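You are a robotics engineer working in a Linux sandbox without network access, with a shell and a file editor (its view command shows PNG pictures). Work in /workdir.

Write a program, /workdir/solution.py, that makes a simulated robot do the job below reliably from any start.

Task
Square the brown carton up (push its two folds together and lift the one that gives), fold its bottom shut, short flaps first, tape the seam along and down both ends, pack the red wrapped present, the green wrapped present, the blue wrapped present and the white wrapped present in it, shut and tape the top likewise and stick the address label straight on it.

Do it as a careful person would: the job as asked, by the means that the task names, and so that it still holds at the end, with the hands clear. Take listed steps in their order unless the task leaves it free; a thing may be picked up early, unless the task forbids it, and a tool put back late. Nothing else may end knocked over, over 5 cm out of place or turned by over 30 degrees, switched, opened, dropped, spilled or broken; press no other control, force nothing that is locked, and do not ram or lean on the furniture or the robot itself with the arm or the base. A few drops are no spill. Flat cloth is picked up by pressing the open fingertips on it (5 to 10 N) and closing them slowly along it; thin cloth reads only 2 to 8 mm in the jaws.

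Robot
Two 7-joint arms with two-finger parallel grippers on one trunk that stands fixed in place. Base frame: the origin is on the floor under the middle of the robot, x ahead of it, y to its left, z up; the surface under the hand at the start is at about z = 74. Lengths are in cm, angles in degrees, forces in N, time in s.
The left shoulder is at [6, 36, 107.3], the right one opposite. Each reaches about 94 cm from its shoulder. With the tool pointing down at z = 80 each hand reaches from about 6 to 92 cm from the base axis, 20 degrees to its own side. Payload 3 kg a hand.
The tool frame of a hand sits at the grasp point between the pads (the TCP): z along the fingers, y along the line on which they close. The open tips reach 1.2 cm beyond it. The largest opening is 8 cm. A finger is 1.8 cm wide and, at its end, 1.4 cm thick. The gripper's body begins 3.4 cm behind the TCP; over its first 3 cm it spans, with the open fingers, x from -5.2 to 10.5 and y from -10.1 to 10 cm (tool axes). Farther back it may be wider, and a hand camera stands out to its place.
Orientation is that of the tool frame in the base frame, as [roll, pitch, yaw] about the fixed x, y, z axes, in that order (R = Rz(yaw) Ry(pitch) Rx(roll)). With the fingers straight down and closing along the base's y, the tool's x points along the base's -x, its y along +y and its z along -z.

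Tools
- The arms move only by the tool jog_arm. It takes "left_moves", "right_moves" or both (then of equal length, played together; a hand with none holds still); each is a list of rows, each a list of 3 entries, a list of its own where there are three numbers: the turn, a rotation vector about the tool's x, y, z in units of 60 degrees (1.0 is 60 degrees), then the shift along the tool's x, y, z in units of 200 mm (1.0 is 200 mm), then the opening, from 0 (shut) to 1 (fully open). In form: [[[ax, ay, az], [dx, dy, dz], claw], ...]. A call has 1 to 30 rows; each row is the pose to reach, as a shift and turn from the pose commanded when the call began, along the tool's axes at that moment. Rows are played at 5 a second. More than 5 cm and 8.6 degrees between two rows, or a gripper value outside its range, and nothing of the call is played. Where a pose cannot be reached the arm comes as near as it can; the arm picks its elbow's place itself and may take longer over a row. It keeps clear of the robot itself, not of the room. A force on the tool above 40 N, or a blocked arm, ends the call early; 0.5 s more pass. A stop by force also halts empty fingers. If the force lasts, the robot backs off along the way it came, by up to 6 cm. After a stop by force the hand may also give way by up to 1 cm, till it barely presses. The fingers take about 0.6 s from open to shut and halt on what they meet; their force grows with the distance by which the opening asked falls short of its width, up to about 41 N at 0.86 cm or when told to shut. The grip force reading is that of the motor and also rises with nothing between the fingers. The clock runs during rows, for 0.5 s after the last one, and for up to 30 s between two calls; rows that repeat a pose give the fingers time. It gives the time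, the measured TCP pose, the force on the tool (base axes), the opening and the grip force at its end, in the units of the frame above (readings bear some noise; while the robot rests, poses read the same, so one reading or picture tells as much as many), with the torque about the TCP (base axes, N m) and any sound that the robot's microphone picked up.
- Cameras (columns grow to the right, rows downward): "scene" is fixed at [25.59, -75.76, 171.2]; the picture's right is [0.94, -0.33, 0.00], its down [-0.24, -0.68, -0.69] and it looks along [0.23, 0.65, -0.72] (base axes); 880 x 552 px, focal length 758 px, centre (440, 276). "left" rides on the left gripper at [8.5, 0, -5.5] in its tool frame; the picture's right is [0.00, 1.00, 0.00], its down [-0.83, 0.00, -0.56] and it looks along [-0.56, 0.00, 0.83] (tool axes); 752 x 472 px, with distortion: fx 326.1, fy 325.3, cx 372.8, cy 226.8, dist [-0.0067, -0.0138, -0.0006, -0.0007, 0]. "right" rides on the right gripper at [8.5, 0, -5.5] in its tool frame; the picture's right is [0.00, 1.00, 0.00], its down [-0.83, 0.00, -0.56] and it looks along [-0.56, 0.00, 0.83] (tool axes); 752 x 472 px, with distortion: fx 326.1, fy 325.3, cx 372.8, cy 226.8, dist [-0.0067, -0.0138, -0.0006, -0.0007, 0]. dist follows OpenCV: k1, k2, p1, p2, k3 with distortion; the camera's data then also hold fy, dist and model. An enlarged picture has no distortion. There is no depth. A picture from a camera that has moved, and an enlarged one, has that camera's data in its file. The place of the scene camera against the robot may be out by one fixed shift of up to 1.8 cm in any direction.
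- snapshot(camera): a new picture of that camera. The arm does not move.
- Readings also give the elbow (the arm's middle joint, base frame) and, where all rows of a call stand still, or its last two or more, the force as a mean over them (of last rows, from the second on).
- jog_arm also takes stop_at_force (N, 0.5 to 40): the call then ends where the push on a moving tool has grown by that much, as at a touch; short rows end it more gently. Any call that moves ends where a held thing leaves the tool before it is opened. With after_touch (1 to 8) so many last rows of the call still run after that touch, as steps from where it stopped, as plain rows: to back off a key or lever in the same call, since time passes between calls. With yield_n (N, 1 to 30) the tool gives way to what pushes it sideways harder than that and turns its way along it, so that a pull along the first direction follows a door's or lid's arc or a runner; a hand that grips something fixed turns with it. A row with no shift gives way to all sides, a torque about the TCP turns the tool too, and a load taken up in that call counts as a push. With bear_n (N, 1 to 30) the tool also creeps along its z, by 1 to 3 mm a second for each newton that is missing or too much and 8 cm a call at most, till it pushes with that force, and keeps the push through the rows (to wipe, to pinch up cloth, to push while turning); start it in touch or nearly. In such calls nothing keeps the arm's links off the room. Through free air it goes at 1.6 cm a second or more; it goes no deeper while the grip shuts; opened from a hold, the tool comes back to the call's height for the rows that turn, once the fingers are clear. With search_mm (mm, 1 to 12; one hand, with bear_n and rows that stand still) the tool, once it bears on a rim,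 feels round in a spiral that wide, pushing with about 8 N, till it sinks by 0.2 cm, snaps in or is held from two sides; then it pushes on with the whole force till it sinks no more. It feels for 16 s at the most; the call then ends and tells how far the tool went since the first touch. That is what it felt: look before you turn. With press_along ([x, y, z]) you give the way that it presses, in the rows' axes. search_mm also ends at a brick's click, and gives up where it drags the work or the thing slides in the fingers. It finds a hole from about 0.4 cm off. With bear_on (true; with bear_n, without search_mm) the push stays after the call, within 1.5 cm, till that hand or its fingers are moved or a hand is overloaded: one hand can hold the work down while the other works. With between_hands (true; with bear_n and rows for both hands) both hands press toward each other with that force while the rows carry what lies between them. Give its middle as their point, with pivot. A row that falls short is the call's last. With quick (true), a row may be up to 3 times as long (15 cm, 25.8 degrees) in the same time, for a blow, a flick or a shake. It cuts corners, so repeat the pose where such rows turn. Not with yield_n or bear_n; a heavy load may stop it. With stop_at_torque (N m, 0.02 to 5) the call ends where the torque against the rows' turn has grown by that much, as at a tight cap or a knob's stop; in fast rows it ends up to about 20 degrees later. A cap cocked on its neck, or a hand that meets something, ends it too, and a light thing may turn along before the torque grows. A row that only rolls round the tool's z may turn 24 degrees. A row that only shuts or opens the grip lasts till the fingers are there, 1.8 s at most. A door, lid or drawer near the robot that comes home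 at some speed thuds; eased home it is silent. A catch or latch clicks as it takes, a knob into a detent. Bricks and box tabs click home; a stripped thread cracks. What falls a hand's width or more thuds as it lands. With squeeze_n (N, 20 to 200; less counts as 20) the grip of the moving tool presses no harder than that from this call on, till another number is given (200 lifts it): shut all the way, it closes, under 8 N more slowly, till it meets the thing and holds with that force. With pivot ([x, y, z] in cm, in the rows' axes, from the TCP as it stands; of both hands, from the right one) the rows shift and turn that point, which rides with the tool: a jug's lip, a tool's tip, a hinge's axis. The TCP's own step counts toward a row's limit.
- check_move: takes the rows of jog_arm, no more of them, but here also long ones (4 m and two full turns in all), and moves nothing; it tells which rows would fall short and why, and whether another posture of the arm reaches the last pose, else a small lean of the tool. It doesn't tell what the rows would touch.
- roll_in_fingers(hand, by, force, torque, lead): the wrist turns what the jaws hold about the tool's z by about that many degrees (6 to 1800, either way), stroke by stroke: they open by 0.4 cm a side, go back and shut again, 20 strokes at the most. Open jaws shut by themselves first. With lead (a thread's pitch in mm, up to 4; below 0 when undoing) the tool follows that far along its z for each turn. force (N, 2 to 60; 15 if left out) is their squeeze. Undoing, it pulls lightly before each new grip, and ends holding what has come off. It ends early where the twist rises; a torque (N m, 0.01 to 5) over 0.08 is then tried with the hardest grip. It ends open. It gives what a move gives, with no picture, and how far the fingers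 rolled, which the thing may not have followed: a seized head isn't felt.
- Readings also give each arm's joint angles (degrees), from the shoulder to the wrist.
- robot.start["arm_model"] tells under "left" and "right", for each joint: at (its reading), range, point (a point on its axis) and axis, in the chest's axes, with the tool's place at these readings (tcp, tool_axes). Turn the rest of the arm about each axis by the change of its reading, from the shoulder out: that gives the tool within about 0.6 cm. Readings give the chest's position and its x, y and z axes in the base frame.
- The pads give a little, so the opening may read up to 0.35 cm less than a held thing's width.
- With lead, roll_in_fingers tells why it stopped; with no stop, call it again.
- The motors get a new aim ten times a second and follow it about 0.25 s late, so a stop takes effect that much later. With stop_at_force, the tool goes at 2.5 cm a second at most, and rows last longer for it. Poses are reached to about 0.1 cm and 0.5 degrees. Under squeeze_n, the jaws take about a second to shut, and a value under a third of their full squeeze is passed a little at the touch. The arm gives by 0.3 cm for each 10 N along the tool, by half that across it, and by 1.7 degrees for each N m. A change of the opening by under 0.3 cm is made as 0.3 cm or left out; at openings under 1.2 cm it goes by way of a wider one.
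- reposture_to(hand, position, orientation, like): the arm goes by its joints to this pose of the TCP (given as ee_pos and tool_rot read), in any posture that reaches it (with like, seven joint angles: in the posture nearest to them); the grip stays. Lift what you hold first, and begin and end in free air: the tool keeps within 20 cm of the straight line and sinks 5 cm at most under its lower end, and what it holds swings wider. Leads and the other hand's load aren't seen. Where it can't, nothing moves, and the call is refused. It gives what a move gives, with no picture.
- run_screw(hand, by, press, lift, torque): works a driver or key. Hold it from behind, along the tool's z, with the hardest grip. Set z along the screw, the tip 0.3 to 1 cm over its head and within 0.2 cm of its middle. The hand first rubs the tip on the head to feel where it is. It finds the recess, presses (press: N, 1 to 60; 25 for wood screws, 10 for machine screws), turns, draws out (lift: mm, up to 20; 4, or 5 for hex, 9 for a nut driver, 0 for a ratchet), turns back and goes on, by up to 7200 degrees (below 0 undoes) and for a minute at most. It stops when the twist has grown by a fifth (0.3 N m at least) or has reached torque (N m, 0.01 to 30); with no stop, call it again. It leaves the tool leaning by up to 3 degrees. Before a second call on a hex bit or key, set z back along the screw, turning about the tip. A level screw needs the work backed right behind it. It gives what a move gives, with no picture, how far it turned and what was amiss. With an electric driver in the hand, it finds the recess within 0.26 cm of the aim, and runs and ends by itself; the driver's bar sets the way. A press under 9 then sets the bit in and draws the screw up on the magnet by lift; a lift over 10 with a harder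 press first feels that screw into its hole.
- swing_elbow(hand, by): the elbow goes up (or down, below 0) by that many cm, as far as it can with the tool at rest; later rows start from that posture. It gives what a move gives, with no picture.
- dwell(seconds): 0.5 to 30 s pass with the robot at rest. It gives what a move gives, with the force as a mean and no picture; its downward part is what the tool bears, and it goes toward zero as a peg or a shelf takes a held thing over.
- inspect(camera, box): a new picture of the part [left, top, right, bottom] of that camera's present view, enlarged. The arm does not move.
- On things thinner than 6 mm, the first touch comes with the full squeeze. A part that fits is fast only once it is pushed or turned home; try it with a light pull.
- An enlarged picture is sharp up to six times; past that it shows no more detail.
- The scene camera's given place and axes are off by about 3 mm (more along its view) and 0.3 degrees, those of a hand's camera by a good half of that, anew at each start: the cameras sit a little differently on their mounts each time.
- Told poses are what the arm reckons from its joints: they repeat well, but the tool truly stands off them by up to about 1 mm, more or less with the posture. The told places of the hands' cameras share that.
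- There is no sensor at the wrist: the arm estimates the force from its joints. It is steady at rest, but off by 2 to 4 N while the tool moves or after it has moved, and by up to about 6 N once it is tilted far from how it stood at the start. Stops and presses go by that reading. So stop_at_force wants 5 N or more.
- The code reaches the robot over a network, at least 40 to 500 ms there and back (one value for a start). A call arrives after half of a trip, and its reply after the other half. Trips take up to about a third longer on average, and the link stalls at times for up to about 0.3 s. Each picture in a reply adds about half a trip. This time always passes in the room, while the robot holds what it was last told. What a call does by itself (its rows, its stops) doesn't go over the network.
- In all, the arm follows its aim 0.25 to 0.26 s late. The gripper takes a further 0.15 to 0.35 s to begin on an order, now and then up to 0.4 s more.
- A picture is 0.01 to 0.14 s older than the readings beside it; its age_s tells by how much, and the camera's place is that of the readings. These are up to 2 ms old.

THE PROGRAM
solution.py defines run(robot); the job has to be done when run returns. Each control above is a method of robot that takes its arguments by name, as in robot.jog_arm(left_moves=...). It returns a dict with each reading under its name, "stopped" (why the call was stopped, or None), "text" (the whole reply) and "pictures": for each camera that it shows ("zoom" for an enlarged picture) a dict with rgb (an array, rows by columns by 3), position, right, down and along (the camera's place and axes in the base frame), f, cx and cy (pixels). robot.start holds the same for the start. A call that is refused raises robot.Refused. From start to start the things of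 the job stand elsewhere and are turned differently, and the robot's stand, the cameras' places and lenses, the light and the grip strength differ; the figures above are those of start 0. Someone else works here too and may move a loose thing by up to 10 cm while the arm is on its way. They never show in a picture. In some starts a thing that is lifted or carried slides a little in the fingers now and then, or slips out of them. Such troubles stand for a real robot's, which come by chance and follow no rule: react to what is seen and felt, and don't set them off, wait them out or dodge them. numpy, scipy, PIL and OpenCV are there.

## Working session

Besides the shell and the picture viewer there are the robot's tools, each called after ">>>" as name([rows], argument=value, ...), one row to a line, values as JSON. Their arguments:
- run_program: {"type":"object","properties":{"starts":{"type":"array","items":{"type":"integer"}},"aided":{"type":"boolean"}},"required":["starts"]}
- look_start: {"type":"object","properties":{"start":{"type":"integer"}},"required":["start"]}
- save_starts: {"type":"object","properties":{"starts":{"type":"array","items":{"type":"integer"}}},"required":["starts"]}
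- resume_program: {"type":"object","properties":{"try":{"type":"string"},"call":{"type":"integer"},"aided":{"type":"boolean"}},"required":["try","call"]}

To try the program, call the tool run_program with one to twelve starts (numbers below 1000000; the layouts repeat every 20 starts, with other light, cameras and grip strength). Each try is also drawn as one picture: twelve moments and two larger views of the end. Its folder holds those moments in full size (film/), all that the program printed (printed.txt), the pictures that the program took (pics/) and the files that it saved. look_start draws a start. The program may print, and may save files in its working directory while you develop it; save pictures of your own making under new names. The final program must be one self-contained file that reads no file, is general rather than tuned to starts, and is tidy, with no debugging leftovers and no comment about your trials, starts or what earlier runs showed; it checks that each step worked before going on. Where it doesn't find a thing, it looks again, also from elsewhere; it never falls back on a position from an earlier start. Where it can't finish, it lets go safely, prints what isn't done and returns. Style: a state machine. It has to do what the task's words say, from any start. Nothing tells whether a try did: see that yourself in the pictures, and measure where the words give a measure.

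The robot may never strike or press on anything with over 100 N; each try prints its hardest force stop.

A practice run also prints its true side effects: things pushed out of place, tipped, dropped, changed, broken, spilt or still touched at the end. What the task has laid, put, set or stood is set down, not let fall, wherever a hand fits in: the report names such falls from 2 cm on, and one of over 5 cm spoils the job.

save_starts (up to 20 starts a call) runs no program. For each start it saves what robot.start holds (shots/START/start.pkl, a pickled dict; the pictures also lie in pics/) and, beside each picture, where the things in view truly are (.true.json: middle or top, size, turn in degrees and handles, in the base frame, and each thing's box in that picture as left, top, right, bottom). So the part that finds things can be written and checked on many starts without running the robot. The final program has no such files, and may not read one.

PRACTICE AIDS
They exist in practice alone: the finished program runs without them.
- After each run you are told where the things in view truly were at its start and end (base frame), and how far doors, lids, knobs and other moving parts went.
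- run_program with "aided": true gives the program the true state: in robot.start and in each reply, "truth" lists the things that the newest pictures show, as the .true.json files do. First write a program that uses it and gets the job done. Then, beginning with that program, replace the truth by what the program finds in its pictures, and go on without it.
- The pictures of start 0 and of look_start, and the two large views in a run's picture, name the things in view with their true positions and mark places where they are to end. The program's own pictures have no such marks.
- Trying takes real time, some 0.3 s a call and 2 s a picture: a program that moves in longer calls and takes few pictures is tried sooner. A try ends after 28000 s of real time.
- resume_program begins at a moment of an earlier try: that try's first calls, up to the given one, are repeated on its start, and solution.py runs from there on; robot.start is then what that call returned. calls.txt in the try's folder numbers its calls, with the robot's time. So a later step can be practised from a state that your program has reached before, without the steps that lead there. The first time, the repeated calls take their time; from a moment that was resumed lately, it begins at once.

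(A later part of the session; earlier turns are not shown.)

>>> run_program(starts=[127,128,129,130,131,132,133,134,136,137], aided=true)

```text
start 127: the program ran to its end; ended at 921 s after 458 calls; force stops 1, the hardest at 50 N; side effects: none; picture: runs/062_start127/film.png
truly, at the start (base frame, cm): brown carton middle [65.4, -2.5, 74.2], turned -116.0 degrees; wrapped present middle [60.7, 30.6, 76.5], turned -101.0 degrees; brown carton inside top [61.4, -0.6, 81.8], turned -116.0 degrees; wrapped present middle [58.2, 20.9, 76.7], turned -108.0 degrees; wrapped present middle [52.5, 32.7, 76.2], turned -106.0 degrees; wrapped present middle [50.1, 23.0, 76.4], turned -99.0 degrees; address label middle [75.4, 19.5, 81.5], turned -90.0 degrees; present board middle [55.4, 26.8, 74.4], turned -104.0 degrees; brown carton back wall middle [58.8, -16.0, 75.1], turned to 178.0 degrees (shut 90.0, open 0.0); brown carton right wall middle [57.3, -19.2, 74.4], turned to 2.0 degrees (shut 90.0, open 0.0); brown carton back top flap middle [66.8, -19.9, 75.1], turned to 0.0 degrees (shut 90.0, open 0.0); brown carton right top flap middle [64.9, -22.9, 74.4], turned to -0.0 degrees (shut 90.0, open 0.0); brown carton back bottom flap middle [50.8, -12.1, 75.1], turned to 0.0 degrees (shut 90.0, open 0.0); brown carton right bottom flap middle [49.6, -15.4, 74.4], turned to -0.0 degrees (shut 90.0, open 0.0); label feeder middle [78.0, 19.5, 77.7], turned -90.0 degrees; brown carton front top flap middle [73.4, -6.4, 74.2], turned to 0.0 degrees (shut 90.0, open 0.0)
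truly, at the end (base frame, cm): brown carton middle [50.8, -6.9, 79.2], turned 17.0 degrees; address label middle [51.9, -10.5, 84.5], turned -73.0 degrees; brown carton front top flap middle [52.0, -10.6, 84.3], turned to 90.0 degrees (shut 90.0, open 0.0); brown carton left top flap middle [46.3, -16.2, 83.9], turned to 89.8 degrees (shut 90.0, open 0.0); brown carton back top flap middle [54.8, -17.8, 84.3], turned to 90.1 degrees (shut 90.0, open 0.0); brown carton right top flap middle [60.5, -12.2, 83.9], turned to 89.8 degrees (shut 90.0, open 0.0); brown carton left wall middle [42.7, -17.4, 79.2], turned to 87.4 degrees (shut 90.0, open 0.0); brown carton back wall middle [55.9, -21.4, 79.2], turned to 92.6 degrees (shut 90.0, open 0.0); brown carton right wall middle [64.1, -10.9, 79.2], turned to 87.4 degrees (shut 90.0, open 0.0); present board middle [55.4, 26.8, 74.4], turned -104.0 degrees
truly, parts that move: brown carton back wall turns from 90 (shut) to 0 (open) degrees: 178 at the start, 45 to 178 on the way, 92.6 at the end; brown carton right wall turns from 90 (shut) to 0 (open) degrees: 2 at the start, 2 to 135 on the way, 87.4 at the end; brown carton back top flap turns from 90 (shut) to 0 (open) degrees: 0 at the start, -126 to 90.3 on the way, 90.1 at the end; brown carton right top flap turns from 90 (shut) to 0 (open) degrees: -0 at the start, -0 to 100.7 on the way, 89.8 at the end; brown carton back bottom flap turns from 90 (shut) to 0 (open) degrees: 0 at the start, -17.6 to 90.3 on the way, 90 at the end; brown carton right bottom flap turns from 90 (shut) to 0 (open) degrees: -0 at the start, -0 to 117 on the way, 89.7 at the end; brown carton front top flap turns from 90 (shut) to 0 (open) degrees: 0 at the start, -126.1 to 90.3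 on the way, 90 at the end; brown carton left bottom flap turns from 90 (shut) to 0 (open) degrees: 0 at the start, 0 to 98.2 on the way, 89.7 at the end
fold_long_flaps: stopped in row 22 (left hand): the force on the tool passed its limit at 50 N (the readings are from after the stop)
tape: the tape gun is not held as it should be
raise_long_flaps: left hand out of reach, approached as far as the arm can
tape: the tape gun is not held as it should be
All done.

start 128: the program ran to its end; ended at 568 s after 260 calls; force stops 0; side effects: parcel gun on the floor; picture: runs/062_start128/film.png
truly, at the start (base frame, cm): brown carton middle [51.9, -9.2, 74.2], turned -114.0 degrees; wrapped present middle [37.4, 21.9, 76.5], turned 6.0 degrees; brown carton inside top [47.9, -7.4, 81.8], turned -114.0 degrees; wrapped present middle [47.4, 22.4, 76.7], turned -1.0 degrees; wrapped present middle [37.8, 13.5, 76.2], turned 1.0 degrees; wrapped present middle [47.8, 14.0, 76.4], turned 8.0 degrees; address label middle [65.8, 24.2, 81.5], turned -72.0 degrees; label feeder middle [68.3, 25.0, 77.7], turned -72.0 degrees; brown carton back wall middle [45.8, -22.9, 75.1], turned to 178.0 degrees (shut 90.0, open 0.0); brown carton back top flap middle [53.9, -26.5, 75.1], turned to 0.0 degrees (shut 90.0, open 0.0); brown carton front top flap middle [60.0, -12.9, 74.2], turned to 0.0 degrees (shut 90.0, open 0.0); brown carton left wall middle [53.4, -6.0, 74.8], turned to 2.0 degrees (shut 90.0, open 0.0); brown carton left top flap middle [61.1, -9.5, 74.8], turned to 0.0 degrees (shut 90.0, open 0.0); brown carton right wall middle [44.3, -26.1, 74.4], turned to 2.0 degrees (shut 90.0, open 0.0); brown carton right top flap middle [52.1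, -29.6, 74.4], turned to -0.0 degrees (shut 90.0, open 0.0); brown carton back bottom flap middle [37.7, -19.2, 75.1], turned to 0.0 degrees (shut 90.0, open 0.0)
truly, at the end (base frame, cm): brown carton middle [47.2, -11.0, 86.6], turned -156.0 degrees; wrapped present middle [37.4, 21.9, 76.5], turned 6.0 degrees; brown carton inside top [50.4, -18.0, 91.1], turned -156.0 degrees; wrapped present middle [47.4, 22.4, 76.7], turned -1.0 degrees; wrapped present middle [37.8, 13.5, 76.2], turned 1.0 degrees; wrapped present middle [47.8, 14.0, 76.4], turned 8.0 degrees; address label middle [65.8, 24.2, 81.5], turned -72.0 degrees; present board middle [42.6, 18.0, 74.4], turned 3.0 degrees; brown carton right bottom flap middle [43.5, -21.3, 91.4], turned to 88.7 degrees (shut 90.0, open 0.0); brown carton front bottom flap middle [48.5, -13.8, 94.0], turned to 52.6 degrees (shut 90.0, open 0.0); brown carton right wall middle [39.9, -22.8, 86.6], turned to 87.6 degrees (shut 90.0, open 0.0); label feeder middle [68.3, 25.0, 77.7], turned -72.0 degrees
truly, parts that move: brown carton back wall turns from 90 (shut) to 0 (open) degrees: 178 at the start, 45.3 to 178 on the way, 92.4 at the end; brown carton back top flap turns from 90 (shut) to 0 (open) degrees: 0 at the start, 0 to 1.7 on the way, 1.3 at the end; brown carton front top flap turns from 90 (shut) to 0 (open) degrees: 0 at the start, -0.2 to 1.7 on the way, 0.4 at the end; brown carton left wall turns from 90 (shut) to 0 (open) degrees: 2 at the start, 2 to 134.7 on the way, 87.6 at the end; brown carton left top flap turns from 90 (shut) to 0 (open) degrees: 0 at the start, -0.9 to 0 on the way, -0.8 at the end; brown carton right wall turns from 90 (shut) to 0 (open) degrees: 2 at the start,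 2 to 134.7 on the way, 87.6 at the end; brown carton right top flap turns from 90 (shut) to 0 (open) degrees: -0 at the start, -0 to 1.4 on the way, 1.1 at the end; brown carton back bottom flap turns from 90 (shut) to 0 (open) degrees: 0 at the start, -14.4 to 90.3 on the way, 52.6 at the end
tape: the tape gun is not held as it should be
tape: the tape gun is not held as it should be
tape: the tape gun is not held as it should be
tape: stopped in row 3 (right hand): the held thing left the tool
tape: the tape gun is not held as it should be
tape: the tape gun is not held as it should be
letting go: stopped in row 18 (right hand): the held thing left the tool
fetch_gun: the tape gun was not found

start 129: the program ran to its end; ended at 137 s after 71 calls; force stops 0; side effects: none; picture: runs/062_start129/film.png
truly, at the start (base frame, cm): brown carton middle [63.3, -9.0, 74.2], turned -108.0 degrees; wrapped present middle [48.6, 24.2, 76.5], turned -6.0 degrees; brown carton inside top [59.0, -7.6, 81.8], turned -108.0 degrees; wrapped present middle [58.5, 22.7, 76.7], turned -13.0 degrees; wrapped present middle [47.3, 15.8, 76.2], turned -11.0 degrees; wrapped present middle [57.2, 14.4, 76.4], turned -4.0 degrees; address label middle [77.8, 20.1, 81.5], turned -79.0 degrees; present board middle [52.9, 19.3, 74.4], turned -9.0 degrees; brown carton back bottom flap middle [50.1, -20.5, 75.1], turned to 0.0 degrees (shut 90.0, open 0.0); brown carton back wall middle [58.5, -23.3, 75.1], turned to 178.0 degrees (shut 90.0, open 0.0); brown carton right bottom flap middle [49.4, -23.9, 74.4], turned to -0.0 degrees (shut 90.0, open 0.0); brown carton right wall middle [57.4, -26.6, 74.4], turned to 2.0 degrees (shut 90.0, open 0.0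); brown carton back top flap middle [67.0, -26.1, 75.1], turned to 0.0 degrees (shut 90.0, open 0.0); brown carton right top flap middle [65.5, -29.3, 74.4], turned to -0.0 degrees (shut 90.0, open 0.0); brown carton front bottom flap middle [54.8, -6.2, 74.2], turned to 0.0 degrees (shut 90.0, open 0.0); brown carton left bottom flap middle [56.3, -3.0, 74.8], turned to 0.0 degrees (shut 90.0, open 0.0)
truly, at the end (base frame, cm): wrapped present middle [48.6, 24.2, 76.5], turned -6.0 degrees; wrapped present middle [58.5, 22.7, 76.7], turned -13.0 degrees; wrapped present middle [47.3, 15.8, 76.2], turned -11.0 degrees; wrapped present middle [57.2, 14.4, 76.4], turned -4.0 degrees; address label middle [77.8, 20.1, 81.5], turned -79.0 degrees; present board middle [52.9, 19.3, 74.4], turned -9.0 degrees; label feeder middle [80.4, 20.6, 77.7], turned -79.0 degrees
truly, parts that move: brown carton back bottom flap turns from 90 (shut) to 0 (open) degrees: 0 at the start, -14.3 to 0.1 on the way, -0.7 at the end; brown carton back wall turns from 90 (shut) to 0 (open) degrees: 178 at the start, 45.7 to 178 on the way, 110.2 at the end; brown carton right bottom flap turns from 90 (shut) to 0 (open) degrees: -0 at the start, -0 to -0 on the way, 0 at the end; brown carton right wall turns from 90 (shut) to 0 (open) degrees: 2 at the start, 2 to 134.3 on the way, 69.8 at the end; brown carton back top flap turns from 90 (shut) to 0 (open) degrees: 0 at the start, 0 to 0.1 on the way, 0.1 at the end; brown carton right top flap turns from 90 (shut) to 0 (open) degrees: -0 at the start, -0 to 1.6 on the way, 1.3 at the end; brown carton front bottom flap turns from 90 (shut) to 0 (open) degrees: 0 at the start, 0 to 0.2 on the way, 0.2 at the end; brown carton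 left bottom flap turns from 90 (shut) to 0 (open) degrees: 0 at the start, 0 to 0 on the way, 0 at the end
stand_up: left hand out of reach, approached as far as the arm can
stand_up: the flat carton was not found
stand_up: the flat carton was not found
stand_up: the flat carton was not found
Not done: square the carton, fold the bottom, tape the bottom, pack the red present, pack the green present, pack the blue present, pack the white present, fold the top, tape the top, stick the label on

start 130: the program ran to its end; ended at 195 s after 89 calls; force stops 1, the hardest at 56 N; side effects: none; picture: runs/062_start130/film.png
truly, at the start (base frame, cm): brown carton middle [61.5, -6.0, 74.2], turned -90.0 degrees; wrapped present middle [60.7, 24.4, 76.5], turned -83.0 degrees; brown carton inside top [57.0, -6.0, 81.8], turned -90.0 degrees; wrapped present middle [61.4, 14.4, 76.7], turned -90.0 degrees; wrapped present middle [52.4, 23.8, 76.2], turned -88.0 degrees; wrapped present middle [53.0, 13.9, 76.4], turned -81.0 degrees; address label middle [75.4, 19.5, 81.5], turned -90.0 degrees; brown carton back bottom flap middle [52.6, -21.0, 75.1], turned to 0.0 degrees (shut 90.0, open 0.0); brown carton back wall middle [61.5, -21.0, 75.1], turned to 178.0 degrees (shut 90.0, open 0.0); brown carton front bottom flap middle [52.6, -6.0, 74.2], turned to 0.0 degrees (shut 90.0, open 0.0); brown carton left bottom flap middle [53.0, -2.5, 74.8], turned to 0.0 degrees (shut 90.0, open 0.0); brown carton back top flap middle [70.4, -21.0, 75.1], turned to 0.0 degrees (shut 90.0, open 0.0); brown carton left wall middle [61.5, -2.5, 74.8], turned to 2.0 degrees (shut 90.0, open 0.0); brown carton front top flap middle [70.4, -6.0, 74.2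], turned to 0.0 degrees (shut 90.0, open 0.0); present board middle [56.9, 19.1, 74.4], turned -86.0 degrees; brown carton left top flap middle [70.0, -2.5, 74.8], turned to 0.0 degrees (shut 90.0, open 0.0)
truly, at the end (base frame, cm): brown carton middle [52.9, -7.3, 86.6], turned -159.0 degrees; wrapped present middle [60.7, 24.4, 76.5], turned -83.0 degrees; brown carton inside top [55.7, -14.5, 91.1], turned -159.0 degrees; wrapped present middle [61.4, 14.4, 76.7], turned -90.0 degrees; wrapped present middle [52.4, 23.8, 76.2], turned -88.0 degrees; wrapped present middle [53.0, 13.9, 76.4], turned -81.0 degrees; address label middle [75.4, 19.5, 81.5], turned -90.0 degrees; brown carton front bottom flap middle [52.9, -7.4, 95.5], turned to 0.8 degrees (shut 90.0, open 0.0); brown carton back bottom flap middle [56.9, -19.1, 94.2], turned to 49.7 degrees (shut 90.0, open 0.0); brown carton left bottom flap middle [62.2, -11.8, 91.7], turned to 84.8 degrees (shut 90.0, open 0.0); brown carton right bottom flap middle [48.6, -17.4, 91.4], turned to 88.7 degrees (shut 90.0, open 0.0); brown carton back wall middle [57.9, -21.9, 86.6], turned to 92.6 degrees (shut 90.0, open 0.0); brown carton right wall middle [45.0, -18.7, 86.6], turned to 87.4 degrees (shut 90.0, open 0.0); brown carton back top flap middle [57.9, -21.8, 77.8], turned to 1.7 degrees (shut 90.0, open 0.0); brown carton front top flap middle [53.1, -7.7, 77.8], turned to 5.1 degrees (shut 90.0, open 0.0); brown carton right top flap middle [45.0, -18.7, 78.1], turned to 0.6 degrees (shut 90.0, open 0.0)
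truly, parts that move: brown carton back bottom flap turns from 90 (shut) to 0 (open) degrees: 0 at the start, -13.5 to 90.3 on the way, 49.7 at the end; brown carton back wall turns from 90 (shut) to 0 (open) degrees: 178 at the start, 45 to 178 on the way, 92.6 at the end; brown carton front bottom flap turns from 90 (shut) to 0 (open) degrees: 0 at the start, -4.9 to 2.5 on the way, 0.8 at the end; brown carton left bottom flap turns from 90 (shut) to 0 (open) degrees: 0 at the start, 0 to 119.2 on the way, 84.8 at the end; brown carton back top flap turns from 90 (shut) to 0 (open) degrees: 0 at the start, 0 to 1.9 on the way, 1.7 at the end; brown carton left wall turns from 90 (shut) to 0 (open) degrees: 2 at the start, 2 to 135 on the way, 87.4 at the end; brown carton front top flap turns from 90 (shut) to 0 (open) degrees: 0 at the start, 0 to 5.3 on the way, 5.1 at the end; brown carton left top flap turns from 90 (shut) to 0 (open) degrees: 0 at the start, -0.4 to 0.1 on the way, 0.1 at the end
fold_long_flaps: stopped in row 22 (left hand): the force on the tool passed its limit at 56 N (the readings are from after the stop)
fold_long_flaps: stopped in row 16 (right hand): the held thing left the tool
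fold_long_flaps: left hand out of reach, approached as far as the arm can
fold_long_flaps: left hand out of reach, approached as far as the arm can
Not done: fold the bottom, tape the bottom, pack the red present, pack the green present, pack the blue present, pack the white present, fold the top, tape the top, stick the label on

start 131: the program ran to its end; ended at 1109 s after 495 calls; force stops 0; side effects: none; picture: runs/062_start131/film.png
truly, at the start (base frame, cm): brown carton middle [57.1, -8.1, 74.2], turned -91.0 degrees; wrapped present middle [46.5, 19.7, 76.5], turned 93.0 degrees; brown carton inside top [52.7, -8.0, 81.8], turned -91.0 degrees; wrapped present middle [46.6, 29.7, 76.7], turned 86.0 degrees; wrapped present middle [54.9, 19.6, 76.2], turned 88.0 degrees; wrapped present middle [55.0, 29.6, 76.4], turned 95.0 degrees; address label middle [66.6, 20.1, 81.5], turned -94.0 degrees; brown carton back bottom flap middle [48.0, -22.9, 75.1], turned to 0.0 degrees (shut 90.0, open 0.0); brown carton back wall middle [56.9, -23.1, 75.1], turned to 178.0 degrees (shut 90.0, open 0.0); present board middle [50.8, 24.7, 74.4], turned 90.0 degrees; brown carton right bottom flap middle [48.3, -26.4, 74.4], turned to -0.0 degrees (shut 90.0, open 0.0); brown carton right wall middle [56.8, -26.6, 74.4], turned to 2.0 degrees (shut 90.0, open 0.0); label feeder middle [69.2, 20.0, 77.7], turned -94.0 degrees; brown carton back top flap middle [65.8, -23.2, 75.1], turned to 0.0 degrees (shut 90.0, open 0.0); brown carton front bottom flap middle [48.3, -7.9, 74.2], turned to 0.0 degrees (shut 90.0, open 0.0); brown carton right top flap middle [65.3, -26.7, 74.4], turned to -0.0 degrees (shut 90.0, open 0.0)
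truly, at the end (base frame, cm): brown carton middle [48.5, -7.7, 79.2], turned 23.0 degrees; address label middle [50.1, -11.3, 84.5], turned -67.0 degrees; brown carton front top flap middle [50.0, -11.2, 84.3], turned to 90.2 degrees (shut 90.0, open 0.0); brown carton left top flap middle [44.9, -17.3, 83.9], turned to 89.9 degrees (shut 90.0, open 0.0); brown carton back top flap middle [53.5, -18.1, 84.3], turned to 90.2 degrees (shut 90.0, open 0.0); brown carton right top flap middle [58.6, -11.9, 83.9], turned to 89.9 degrees (shut 90.0, open 0.0); brown carton left wall middle [41.4, -19.0, 79.2], turned to 87.4 degrees (shut 90.0, open 0.0); brown carton right wall middle [62.1, -10.3, 79.2], turned to 87.4 degrees (shut 90.0, open 0.0); present board middle [50.8, 24.7, 74.4], turned 90.0 degrees; brown carton back wall middle [55.0, -21.6, 79.2], turned to 92.6 degrees (shut 90.0, open 0.0)
truly, parts that move: brown carton back bottom flap turns from 90 (shut) to 0 (open) degrees: 0 at the start, -13.5 to 90.3 on the way, 90 at the end; brown carton back wall turns from 90 (shut) to 0 (open) degrees: 178 at the start, 45 to 178 on the way, 92.6 at the end; brown carton right bottom flap turns from 90 (shut) to 0 (open) degrees: -0 at the start, -0 to 119.1 on the way, 89.7 at the end; brown carton right wall turns from 90 (shut) to 0 (open) degrees: 2 at the start, 2 to 135 on the way, 87.4 at the end; brown carton back top flap turns from 90 (shut) to 0 (open) degrees: 0 at the start, -125 to 90.3 on the way, 90.2 at the end; brown carton front bottom flap turns from 90 (shut) to 0 (open) degrees: 0 at the start, -4.2 to 90.3 on the way, 90 at the end; brown carton right top flap turns from 90 (shut) to 0 (open) degrees: -0 at the start, -0 to 118.1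 on the way, 89.9 at the end; brown carton left wall turns from 90 (shut) to 0 (open) degrees: 2 at the start, 2 to 135 on the way, 87.4 at the end
tape: the tape gun is not held as it should be
check_taped: the tape does not cover the seam
tape: the tape gun is not held as it should be
tape: the tape gun is not held as it should be
All done.

start 132: the program ran to its end; ended at 584 s after 271 calls; force stops 0; side effects: none; picture: runs/062_start132/film.png
truly, at the start (base frame, cm): brown carton middle [59.6, -0.8, 74.2], turned -111.0 degrees; wrapped present middle [58.5, 28.6, 76.5], turned -162.0 degrees; brown carton inside top [55.4, 0.8, 81.8], turned -111.0 degrees; wrapped present middle [48.9, 26.0, 76.7], turned -169.0 degrees; wrapped present middle [56.3, 36.7, 76.2], turned -167.0 degrees; wrapped present middle [46.7, 34.1, 76.4], turned -160.0 degrees; address label middle [70.4, 19.5, 81.5], turned -90.0 degrees; brown carton back bottom flap middle [46.0, -11.6, 75.1], turned to 0.0 degrees (shut 90.0, open 0.0); brown carton front bottom flap middle [51.3, 2.4, 74.2], turned to 0.0 degrees (shut 90.0, open 0.0); brown carton left bottom flap middle [52.9, 5.5, 74.8], turned to 0.0 degrees (shut 90.0, open 0.0); brown carton back wall middle [54.3, -14.8, 75.1], turned to 178.0 degrees (shut 90.0, open 0.0); brown carton right bottom flap middle [45.1, -15.1, 74.4], turned to -0.0 degrees (shut 90.0, open 0.0); brown carton left wall middle [60.8, 2.5, 74.8], turned to 2.0 degrees (shut 90.0, open 0.0); brown carton right wall middle [53.0, -18.1, 74.4], turned to 2.0 degrees (shut 90.0, open 0.0); present board middle [52.6, 31.4, 74.4], turned -165.0 degrees; brown carton back top flap middle [62.6, -17.9, 75.1],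 turned to 0.0 degrees (shut 90.0, open 0.0)
truly, at the end (base frame, cm): brown carton middle [46.9, -0.4, 86.6], turned -158.0 degrees; wrapped present middle [58.5, 28.6, 76.5], turned -162.0 degrees; wrapped present middle [48.9, 26.0, 76.7], turned -169.0 degrees; wrapped present middle [56.3, 36.7, 76.2], turned -167.0 degrees; wrapped present middle [46.7, 34.1, 76.4], turned -160.0 degrees; address label middle [70.4, 19.5, 81.5], turned -90.0 degrees; brown carton right bottom flap middle [42.7, -10.5, 91.4], turned to 88.7 degrees (shut 90.0, open 0.0); brown carton back bottom flap middle [50.9, -12.1, 94.0], turned to 52.6 degrees (shut 90.0, open 0.0); brown carton front bottom flap middle [48.0, -3.2, 94.0], turned to 52.6 degrees (shut 90.0, open 0.0); brown carton right wall middle [39.1, -11.8, 86.6], turned to 87.6 degrees (shut 90.0, open 0.0); brown carton left bottom flap middle [56.3, -4.8, 91.4], turned to 88.7 degrees (shut 90.0, open 0.0); brown carton back wall middle [52.0, -14.9, 86.6], turned to 92.4 degrees (shut 90.0, open 0.0); brown carton left wall middle [59.9, -3.5, 86.6], turned to 87.6 degrees (shut 90.0, open 0.0); brown carton right top flap middle [39.1, -11.7, 78.2], turned to 0.8 degrees (shut 90.0, open 0.0); red tape gun middle [54.6, -46.6, 76.9], turned 14.0 degrees; brown carton back top flap middle [52.0, -14.9, 77.8], turned to 0.5 degrees (shut 90.0, open 0.0)
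truly, parts that move: brown carton back bottom flap turns from 90 (shut) to 0 (open) degrees: 0 at the start, -12.3 to 90.3 on the way, 52.6 at the end; brown carton front bottom flap turns from 90 (shut) to 0 (open) degrees: 0 at the start, -4 to 90.3 on the way, 52.6 at the end; brown carton left bottom flap turns from 90 (shut) to 0 (open) degrees: 0 at the start, 0 to 119 on the way, 88.7 at the end; brown carton back wall turns from 90 (shut) to 0 (open) degrees: 178 at the start, 45 to 178 on the way, 92.4 at the end; brown carton right bottom flap turns from 90 (shut) to 0 (open) degrees: -0 at the start, -0 to 119.2 on the way, 88.7 at the end; brown carton left wall turns from 90 (shut) to 0 (open) degrees: 2 at the start, 2 to 135 on the way, 87.6 at the end; brown carton right wall turns from 90 (shut) to 0 (open) degrees: 2 at the start, 2 to 135 on the way, 87.6 at the end; brown carton back top flap turns from 90 (shut) to 0 (open) degrees: 0 at the start, 0 to 1.3 on the way, 0.5 at the end
tape: the tape gun is not held as it should be
tape: the tape gun is not held as it should be
tape: the tape gun is not held as it should be
tape: the tape gun is not held as it should be
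tape: the tape gun is not held as it should be
tape: the tape gun is not held as it should be
tape: the tape gun is not held as it should be

start 133: the program ran to its end; ended at 1005 s after 490 calls; force stops 0; side effects: none; picture: runs/062_start133/film.png
truly, at the start (base frame, cm): brown carton middle [47.8, 4.8, 74.2], turned -63.0 degrees; wrapped present middle [45.5, 41.4, 76.5], turned -40.0 degrees; brown carton inside top [43.8, 2.8, 81.8], turned -63.0 degrees; wrapped present middle [52.8, 34.6, 76.7], turned -47.0 degrees; wrapped present middle [39.8, 35.3, 76.2], turned -45.0 degrees; wrapped present middle [47.1, 28.4, 76.4], turned -38.0 degrees; address label middle [67.3, 27.0, 81.5], turned -106.0 degrees; present board middle [46.3, 34.9, 74.4], turned -43.0 degrees; brown carton back top flap middle [62.5, -4.6, 75.1], turned to 0.0 degrees (shut 90.0, open 0.0); brown carton back wall middle [54.5, -8.6, 75.1], turned to 178.0 degrees (shut 90.0, open 0.0); brown carton right top flap middle [63.7, -7.9, 74.4], turned to -0.0 degrees (shut 90.0, open 0.0); brown carton right wall middle [56.1, -11.7, 74.4], turned to 2.0 degrees (shut 90.0, open 0.0); brown carton front top flap middle [55.7, 8.8, 74.2], turned to 0.0 degrees (shut 90.0, open 0.0); brown carton back bottom flap middle [46.6, -12.6, 75.1], turned to 0.0 degrees (shut 90.0, open 0.0); brown carton left top flap middle [53.8, 11.8, 74.8], turned to 0.0 degrees (shut 90.0, open 0.0); brown carton left wall middle [46.2, 8.0, 74.8], turned to 2.0 degrees (shut 90.0, open 0.0)
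truly, at the end (base frame, cm): brown carton middle [49.2, 4.5, 79.2], turned 19.0 degrees; wrapped present middle [53.5, -5.8, 79.1], turned -70.0 degrees; wrapped present middle [51.1, 0.9, 79.7], turned -70.0 degrees; address label middle [67.3, 27.0, 81.5], turned -106.0 degrees; brown carton left top flap middle [45.0, -4.9, 84.0], turned to 88.5 degrees (shut 90.0, open 0.0); brown carton front top flap middle [50.0, 2.2, 87.3], turned to 39.2 degrees (shut 90.0, open 0.0); brown carton back top flap middle [54.1, -7.5, 87.2], turned to 39.8 degrees (shut 90.0, open 0.0); brown carton left wall middle [41.5, -6.3, 79.2], turned to 87.4 degrees (shut 90.0, open 0.0); brown carton right top flap middle [59.1, -0.4, 84.0], turned to 88.5 degrees (shut 90.0, open 0.0); brown carton back wall middle [54.9, -9.8, 79.2], turned to 92.6 degrees (shut 90.0, open 0.0); red tape gun middle [55.1, -32.9, 76.9], turned 29.0 degrees; brown carton back bottom flap middle [53.6, -6.2, 74.2], turned to 90.0 degrees (shut 90.0, open 0.0); brown carton right wall middle [62.6, 1.0, 79.2], turned to 87.4 degrees (shut 90.0, open 0.0); carton leaflet middle [87.0, -8.5, 87.3], turned -86.0 degrees; label feeder middle [69.8, 26.3, 77.7], turned -106.0 degrees
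truly, parts that move: brown carton back top flap turns from 90 (shut) to 0 (open) degrees: 0 at the start, -124.8 to 90.3 on the way, 39.8 at the end; brown carton back wall turns from 90 (shut) to 0 (open) degrees: 178 at the start, 45.6 to 178 on the way, 92.6 at the end; brown carton right top flap turns from 90 (shut) to 0 (open) degrees: -0 at the start, -0 to 121 on the way, 88.5 at the end; brown carton right wall turns from 90 (shut) to 0 (open) degrees: 2 at the start, 2 to 134.4 on the way, 87.4 at the end; brown carton front top flap turns from 90 (shut) to 0 (open) degrees: 0 at the start, -126.4 to 90.3 on the way, 39.2 at the end; brown carton back bottom flap turns from 90 (shut) to 0 (open) degrees: 0 at the start, -11.8 to 90.3 on the way, 90 at the end; brown carton left top flap turns from 90 (shut) to 0 (open) degrees: 0 at the start, -0.1 to 117.2 on the way, 88.5 at the end; brown carton left wall turns from 90 (shut) to 0 (open) degrees: 2 at the start, 2 to 134.4 on the way, 87.4 at the end
tape: the tape gun is not held as it should be
tape: the tape gun is not held as it should be
tape: the tape gun is not held as it should be
tape: the tape gun is not held as it should be
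tape: the tape gun is not held as it should be
tape: the tape gun is not held as it should be
tape: the tape gun is not held as it should be

start 134: the program ran to its end; ended at 476 s after 205 calls; force stops 4, the hardest at 150 N; side effects: none; picture: runs/062_start134/film.png
truly, at the start (base frame, cm): brown carton middle [54.5, -5.8, 74.2], turned -65.0 degrees; wrapped present middle [42.8, 34.8, 76.5], turned 37.0 degrees; brown carton inside top [50.5, -7.7, 81.8], turned -65.0 degrees; wrapped present middle [51.1, 40.4, 76.7], turned 30.0 degrees; wrapped present middle [47.5, 27.8, 76.2], turned 32.0 degrees; wrapped present middle [55.8, 33.5, 76.4], turned 39.0 degrees; address label middle [72.1, 29.7, 81.5], turned -88.0 degrees; brown carton back top flap middle [69.0, -15.5, 75.1], turned to 0.0 degrees (shut 90.0, open 0.0); brown carton back wall middle [60.9, -19.4, 75.1], turned to 178.0 degrees (shut 90.0, open 0.0); brown carton back bottom flap middle [52.9, -23.2, 75.1], turned to 0.0 degrees (shut 90.0, open 0.0); brown carton front top flap middle [62.5, -2.0, 74.2], turned to 0.0 degrees (shut 90.0, open 0.0); carton leaflet middle [87.6, -2.1, 87.3], turned -84.0 degrees; red tape gun middle [59.6, -40.8, 76.9], turned -9.0 degrees; brown carton left top flap middle [60.7, 1.0, 74.8], turned to 0.0 degrees (shut 90.0, open 0.0); brown carton left wall middle [53.0, -2.6, 74.8], turned to 2.0 degrees (shut 90.0, open 0.0); present board middle [49.3, 34.1, 74.4], turned 34.0 degrees
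truly, at the end (base frame, cm): brown carton middle [50.5, -4.9, 86.6], turned -158.0 degrees; wrapped present middle [42.8, 34.8, 76.5], turned 37.0 degrees; brown carton inside top [53.4, -12.0, 91.1], turned -158.0 degrees; wrapped present middle [51.1, 40.4, 76.7], turned 30.0 degrees; wrapped present middle [47.5, 27.8, 76.2], turned 32.0 degrees; wrapped present middle [55.8, 33.5, 76.4], turned 39.0 degrees; address label middle [72.1, 29.7, 81.5], turned -88.0 degrees; red tape gun middle [82.7, -25.9, 78.9], turned 154.0 degrees; brown carton back bottom flap middle [54.5, -16.6, 94.0], turned to 52.6 degrees (shut 90.0, open 0.0); brown carton back wall middle [55.7, -19.4, 86.6], turned to 92.4 degrees (shut 90.0, open 0.0); brown carton left bottom flap middle [59.8, -9.3, 91.4], turned to 88.7 degrees (shut 90.0, open 0.0); brown carton left wall middle [63.4, -8.0, 86.6], turned to 87.6 degrees (shut 90.0, open 0.0); present board middle [49.3, 34.1, 74.4], turned 34.0 degrees; carton leaflet middle [89.4, -1.1, 87.3], turned -79.0 degrees; brown carton back top flap middle [55.6, -19.3, 77.8], turned to 0.7 degrees (shut 90.0, open 0.0); brown carton left top flap middle [63.5, -8.0, 78.2], turned to -0.6 degrees (shut 90.0, open 0.0)
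truly, parts that move: brown carton back top flap turns from 90 (shut) to 0 (open) degrees: 0 at the start, 0 to 1 on the way, 0.7 at the end; brown carton back wall turns from 90 (shut) to 0 (open) degrees: 178 at the start, 45 to 178 on the way, 92.4 at the end; brown carton back bottom flap turns from 90 (shut) to 0 (open) degrees: 0 at the start, -17.4 to 90.3 on the way, 52.6 at the end; brown carton front top flap turns from 90 (shut) to 0 (open) degrees: 0 at the start, -0.3 to 2.3 on the way, 1 at the end; brown carton left top flap turns from 90 (shut) to 0 (open) degrees: 0 at the start, -0.7 to 0 on the way, -0.6 at the end; brown carton left wall turns from 90 (shut) to 0 (open) degrees: 2 at the start, 2 to 135 on the way, 87.6 at the end; brown carton front bottom flap turns from 90 (shut) to 0 (open) degrees: 0 at the start, -4.1 to 90.3 on the way, 52.6 at the end; brown carton left bottom flap turns from 90 (shut) to 0 (open) degrees: 0 at the start, 0 to 119.9 on the way, 88.7 at the end
tape: the tape gun is not held as it should be
tape: the tape gun is not held as it should be
tape: stopped in row 4 (right hand): the held thing left the tool
fetch_gun: stopped in row 22 (right hand): the force on the tool passed its limit at 99 N (the readings are from after the stop)
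fetch_gun: stopped in row 22 (right hand): the force on the tool passed its limit at 150 N (the readings are from after the stop)
fetch_gun: stopped in row 22 (right hand): the force on the tool passed its limit at 138 N (the readings are from after the stop)
fetch_gun: stopped in row 22 (right hand): the force on the tool passed its limit at 142 N (the readings are from after the stop)

start 136: the program ran to its end; ended at 555 s after 255 calls; force stops 0; side effects: none; picture: runs/062_start136/film.png
truly, at the start (base frame, cm): brown carton middle [54.8, -0.2, 74.2], turned -108.0 degrees; wrapped present middle [52.1, 27.2, 76.5], turned -132.0 degrees; brown carton inside top [50.6, 1.1, 81.8], turned -108.0 degrees; wrapped present middle [45.0, 20.2, 76.7], turned -139.0 degrees; wrapped present middle [46.2, 33.2, 76.2], turned -137.0 degrees; wrapped present middle [39.1, 26.1, 76.4], turned -130.0 degrees; address label middle [65.6, 25.5, 81.5], turned -95.0 degrees; present board middle [45.6, 26.7, 74.4], turned -135.0 degrees; brown carton back top flap middle [58.8, -17.2, 75.1], turned to 0.0 degrees (shut 90.0, open 0.0); brown carton right top flap middle [57.3, -20.4, 74.4], turned to -0.0 degrees (shut 90.0, open 0.0); brown carton back wall middle [50.3, -14.5, 75.1], turned to 178.0 degrees (shut 90.0, open 0.0); brown carton front top flap middle [63.3, -2.9, 74.2], turned to 0.0 degrees (shut 90.0, open 0.0); brown carton right wall middle [49.2, -17.9, 74.4], turned to 2.0 degrees (shut 90.0, open 0.0); brown carton left top flap middle [64.0, 0.6, 74.8], turned to 0.0 degrees (shut 90.0, open 0.0); carton leaflet middle [86.9, -0.6, 87.3], turned -88.0 degrees; brown carton left wall middle [55.9, 3.1, 74.8], turned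 to 2.0 degrees (shut 90.0, open 0.0)
truly, at the end (base frame, cm): brown carton middle [48.3, -7.1, 86.6], turned -156.0 degrees; wrapped present middle [52.1, 27.2, 76.5], turned -132.0 degrees; brown carton inside top [51.4, -14.1, 91.1], turned -156.0 degrees; wrapped present middle [44.9, 20.2, 76.7], turned -142.0 degrees; wrapped present middle [46.2, 33.2, 76.2], turned -137.0 degrees; wrapped present middle [39.1, 26.1, 76.4], turned -130.0 degrees; address label middle [65.6, 25.5, 81.5], turned -95.0 degrees; brown carton left bottom flap middle [57.8, -11.1, 91.4], turned to 88.7 degrees (shut 90.0, open 0.0); brown carton left wall middle [61.3, -9.7, 86.6], turned to 87.4 degrees (shut 90.0, open 0.0); brown carton back bottom flap middle [52.7, -18.6, 94.0], turned to 52.6 degrees (shut 90.0, open 0.0); brown carton front bottom flap middle [49.4, -9.8, 94.2], turned to 49.5 degrees (shut 90.0, open 0.0); brown carton left top flap middle [61.4, -9.7, 78.2], turned to -0.8 degrees (shut 90.0, open 0.0); carton leaflet middle [91.8, 0.5, 87.3], turned -77.0 degrees; brown carton back wall middle [53.9, -21.4, 86.6], turned to 92.6 degrees (shut 90.0, open 0.0); brown carton right bottom flap middle [44.4, -17.4, 91.4], turned to 88.8 degrees (shut 90.0, open 0.0); brown carton back top flap middle [53.9, -21.4, 77.8], turned to 0.7 degrees (shut 90.0, open 0.0)
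truly, parts that move: brown carton back top flap turns from 90 (shut) to 0 (open) degrees: 0 at the start, 0 to 0.9 on the way, 0.7 at the end; brown carton right top flap turns from 90 (shut) to 0 (open) degrees: -0 at the start, -0 to 1.4 on the way, 1.1 at the end; brown carton back wall turns from 90 (shut) to 0 (open) degrees: 178 at the start, 46 to 178 on the way, 92.6 at the end; brown carton front top flap turns from 90 (shut) to 0 (open) degrees: 0 at the start, 0 to 1.7 on the way, 1.4 at the end; brown carton right wall turns from 90 (shut) to 0 (open) degrees: 2 at the start, 2 to 134 on the way, 87.6 at the end; brown carton left top flap turns from 90 (shut) to 0 (open) degrees: 0 at the start, -0.9 to 0.1 on the way, -0.8 at the end; brown carton left wall turns from 90 (shut) to 0 (open) degrees: 2 at the start, 2 to 134 on the way, 87.4 at the end; brown carton left bottom flap turns from 90 (shut) to 0 (open) degrees: 0 at the start, 0 to 118.2 on the way, 88.7 at the end
tape: the tape gun is not held as it should be
tape: the tape gun is not held as it should be
tape: the tape gun is not held as it should be
tape: stopped in row 1 (right hand): the held thing left the tool
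tape: the tape gun is not held as it should be
tape: stopped in row 14 (right hand): the held thing left the tool
fetch_gun: stopped in row 20 (right hand): the arm was blocked (forearm on something outside)

start 137: the program ran to its end; ended at 890 s after 363 calls; force stops 0; side effects: none; picture: runs/062_start137/film.png
truly, at the start (base frame, cm): brown carton middle [45.2, -5.3, 74.2], turned -79.0 degrees; wrapped present middle [30.7, 26.1, 76.5], turned 63.0 degrees; brown carton inside top [40.8, -6.2, 81.8], turned -79.0 degrees; wrapped present middle [35.6, 34.7, 76.7], turned 56.0 degrees; wrapped present middle [38.0, 21.9, 76.2], turned 58.0 degrees; wrapped present middle [42.9, 30.6, 76.4], turned 65.0 degrees; address label middle [59.5, 28.8, 81.5], turned -80.0 degrees; label feeder middle [62.1, 29.3, 77.7], turned -80.0 degrees; carton leaflet middle [78.7, -2.1, 87.3], turned -73.0 degrees; brown carton left top flap middle [52.9, -0.3, 74.8], turned to 0.0 degrees (shut 90.0, open 0.0); brown carton front top flap middle [53.9, -3.6, 74.2], turned to 0.0 degrees (shut 90.0, open 0.0); present board middle [36.8, 28.3, 74.4], turned 60.0 degrees; brown carton back top flap middle [56.8, -18.4, 75.1], turned to 0.0 degrees (shut 90.0, open 0.0); brown carton left wall middle [44.5, -1.9, 74.8], turned to 2.0 degrees (shut 90.0, open 0.0); brown carton right top flap middle [57.1, -21.9, 74.4], turned to -0.0 degrees (shut 90.0, open 0.0); brown carton back wall middle [48.1, -20.1, 75.1], turned to 178.0 degrees (shut 90.0, open 0.0)
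truly, at the end (base frame, cm): brown carton middle [43.9, -8.4, 79.2], turned 29.0 degrees; address label middle [45.8, -12.1, 84.5], turned -60.0 degrees; brown carton front top flap middle [45.7, -11.7, 84.3], turned to 90.0 degrees (shut 90.0, open 0.0); brown carton left top flap middle [41.3, -18.4, 83.9], turned to 89.9 degrees (shut 90.0, open 0.0); brown carton right top flap middle [54.3, -11.5, 83.9], turned to 89.9 degrees (shut 90.0, open 0.0); brown carton back top flap middle [49.9, -18.2, 84.3], turned to 90.2 degrees (shut 90.0, open 0.0); brown carton right wall middle [57.6, -9.6, 79.2], turned to 87.9 degrees (shut 90.0, open 0.0); brown carton left wall middle [38.0, -20.4, 79.2], turned to 87.9 degrees (shut 90.0, open 0.0); brown carton back wall middle [51.7, -21.6, 79.2], turned to 92.1 degrees (shut 90.0, open 0.0); present board middle [36.8, 28.3, 74.4], turned 60.0 degrees; label feeder middle [62.1, 29.3, 77.7], turned -80.0 degrees
truly, parts that move: brown carton left top flap turns from 90 (shut) to 0 (open) degrees: 0 at the start, 0 to 119.2 on the way, 89.9 at the end; brown carton front top flap turns from 90 (shut) to 0 (open) degrees: 0 at the start, -126.5 to 90.3 on the way, 90 at the end; brown carton back top flap turns from 90 (shut) to 0 (open) degrees: 0 at the start, -123.6 to 90.3 on the way, 90.2 at the end; brown carton left wall turns from 90 (shut) to 0 (open) degrees: 2 at the start, 2 to 135 on the way, 87.9 at the end; brown carton right top flap turns from 90 (shut) to 0 (open) degrees: -0 at the start, -0 to 118.7 on the way, 89.9 at the end; brown carton back wall turns from 90 (shut) to 0 (open) degrees: 178 at the start, 45 to 178 on the way, 92.1 at the end; brown carton right wall turns from 90 (shut)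 to 0 (open) degrees: 2 at the start, 2 to 135 on the way, 87.9 at the end; brown carton back bottom flap turns from 90 (shut) to 0 (open) degrees: 0 at the start, -11.1 to 90.3 on the way, 90 at the end
All done.
```

```bash
cd /workdir; for s in 127 128 131 132 133 134 136 137; do echo "== $s"; grep "held" runs/062_start$s/brief.txt | grep -v TROUBLE; done
```

```text
== 127
 #111 held NONE
 #140 held [0.25,0.0,0.06] [0.0,-1.7,-0.0] err [0.15,0.02,-0.01]
 #145 held [0.21,0.0,-0.11] [-0.0,-0.3,0.0] err [0.27,0.11,-0.13]
 #359 held [0.01,0.0,-0.17] [-0.0,-1.3,0.0] err [-0.26,0.09,-0.31]
 #364 held NONE
 #393 held [0.06,0.0,-0.2] [-0.0,-1.3,0.0] err [-0.16,0.07,-0.28]
 #398 held [-0.12,0.0,-0.11] [-0.0,0.5,-0.0] err [-0.44,0.01,-0.29]
== 128
 #97 held NONE
 #126 held NONE
 #156 held NONE
#181 ['tape:1540'] stopped in row 3 (right hand): the held thing left the tool; the commanded pose is now the measured one
 #213 held NONE
 #242 held NONE
#245 ['let_go:1804'] stopped in row 18 (right hand): the held thing left the tool; the commanded pose is now the measured one heard:thud
== 131
 #90 held NONE
 #120 held [0.3,0.0,-0.07] [-0.0,-3.4,0.0] err [0.26,-0.01,-0.27]
 #125 held [0.41,0.0,-0.08] [0.0,0.2,0.0] err [0.37,0.03,-0.34]
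 #323 held [0.5,-0.0,-0.14] [0.0,-3.9,0.0] err [0.43,0.07,-0.4]
 #328 held [0.4,0.0,-0.14] [-0.0,1.2,0.0] err [0.52,0.02,-0.4]
 #375 held NONE
 #404 held NONE
 #433 held [0.45,-0.0,-0.13] [0.0,-4.7,-0.0] err [0.26,0.04,-0.18]
 #438 held [0.37,0.0,-0.32] [-0.0,1.7,-0.0] err [0.41,0.02,-0.38]
== 132
 #87 held NONE
 #116 held NONE
 #145 held NONE
 #174 held NONE
 #203 held NONE
 #232 held NONE
 #261 held NONE
== 133
 #96 held NONE
 #125 held NONE
 #155 held NONE
 #185 held [0.59,0.0,0.08] [0.0,-2.4,0.0] err [0.1,0.03,0.14]
 #190 held [-0.42,0.0,-0.16] [0.0,1.0,-0.0] err [-0.71,0.03,0.05]
 #388 held NONE
 #417 held NONE
 #446 held [0.02,0.0,-0.23] [-0.0,0.2,-0.0] err [-0.18,0.01,-0.2]
 #451 held NONE
 #480 held NONE
== 134
 #96 held NONE
 #125 held NONE
#151 ['tape:1541'] stopped in row 4 (right hand): the held thing left the tool; the commanded pose is now the measured one heard:thud
== 136
 #97 held NONE
 #126 held NONE
 #155 held NONE
#180 ['tape:1540'] stopped in row 1 (right hand): the held thing left the tool; the commanded pose is now the measured one
 #212 held NONE
#239 ['tape:1542'] stopped in row 14 (right hand): the held thing left the tool; the commanded pose is now the measured one heard:thud
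== 137
 #87 held [0.63,0.0,-0.03] [0.0,-2.9,0.0] err [0.28,0.04,-0.01]
 #92 held [-0.01,0.0,0.13] [0.0,-1.2,0.0] err [-0.09,0.03,0.17]
 #302 held [0.32,0.0,0.01] [-0.0,-3.6,0.0] err [0.18,0.07,0.13]
 #307 held [0.24,0.0,-0.06] [-0.0,0.3,-0.0] err [0.02,0.02,0.21]
```

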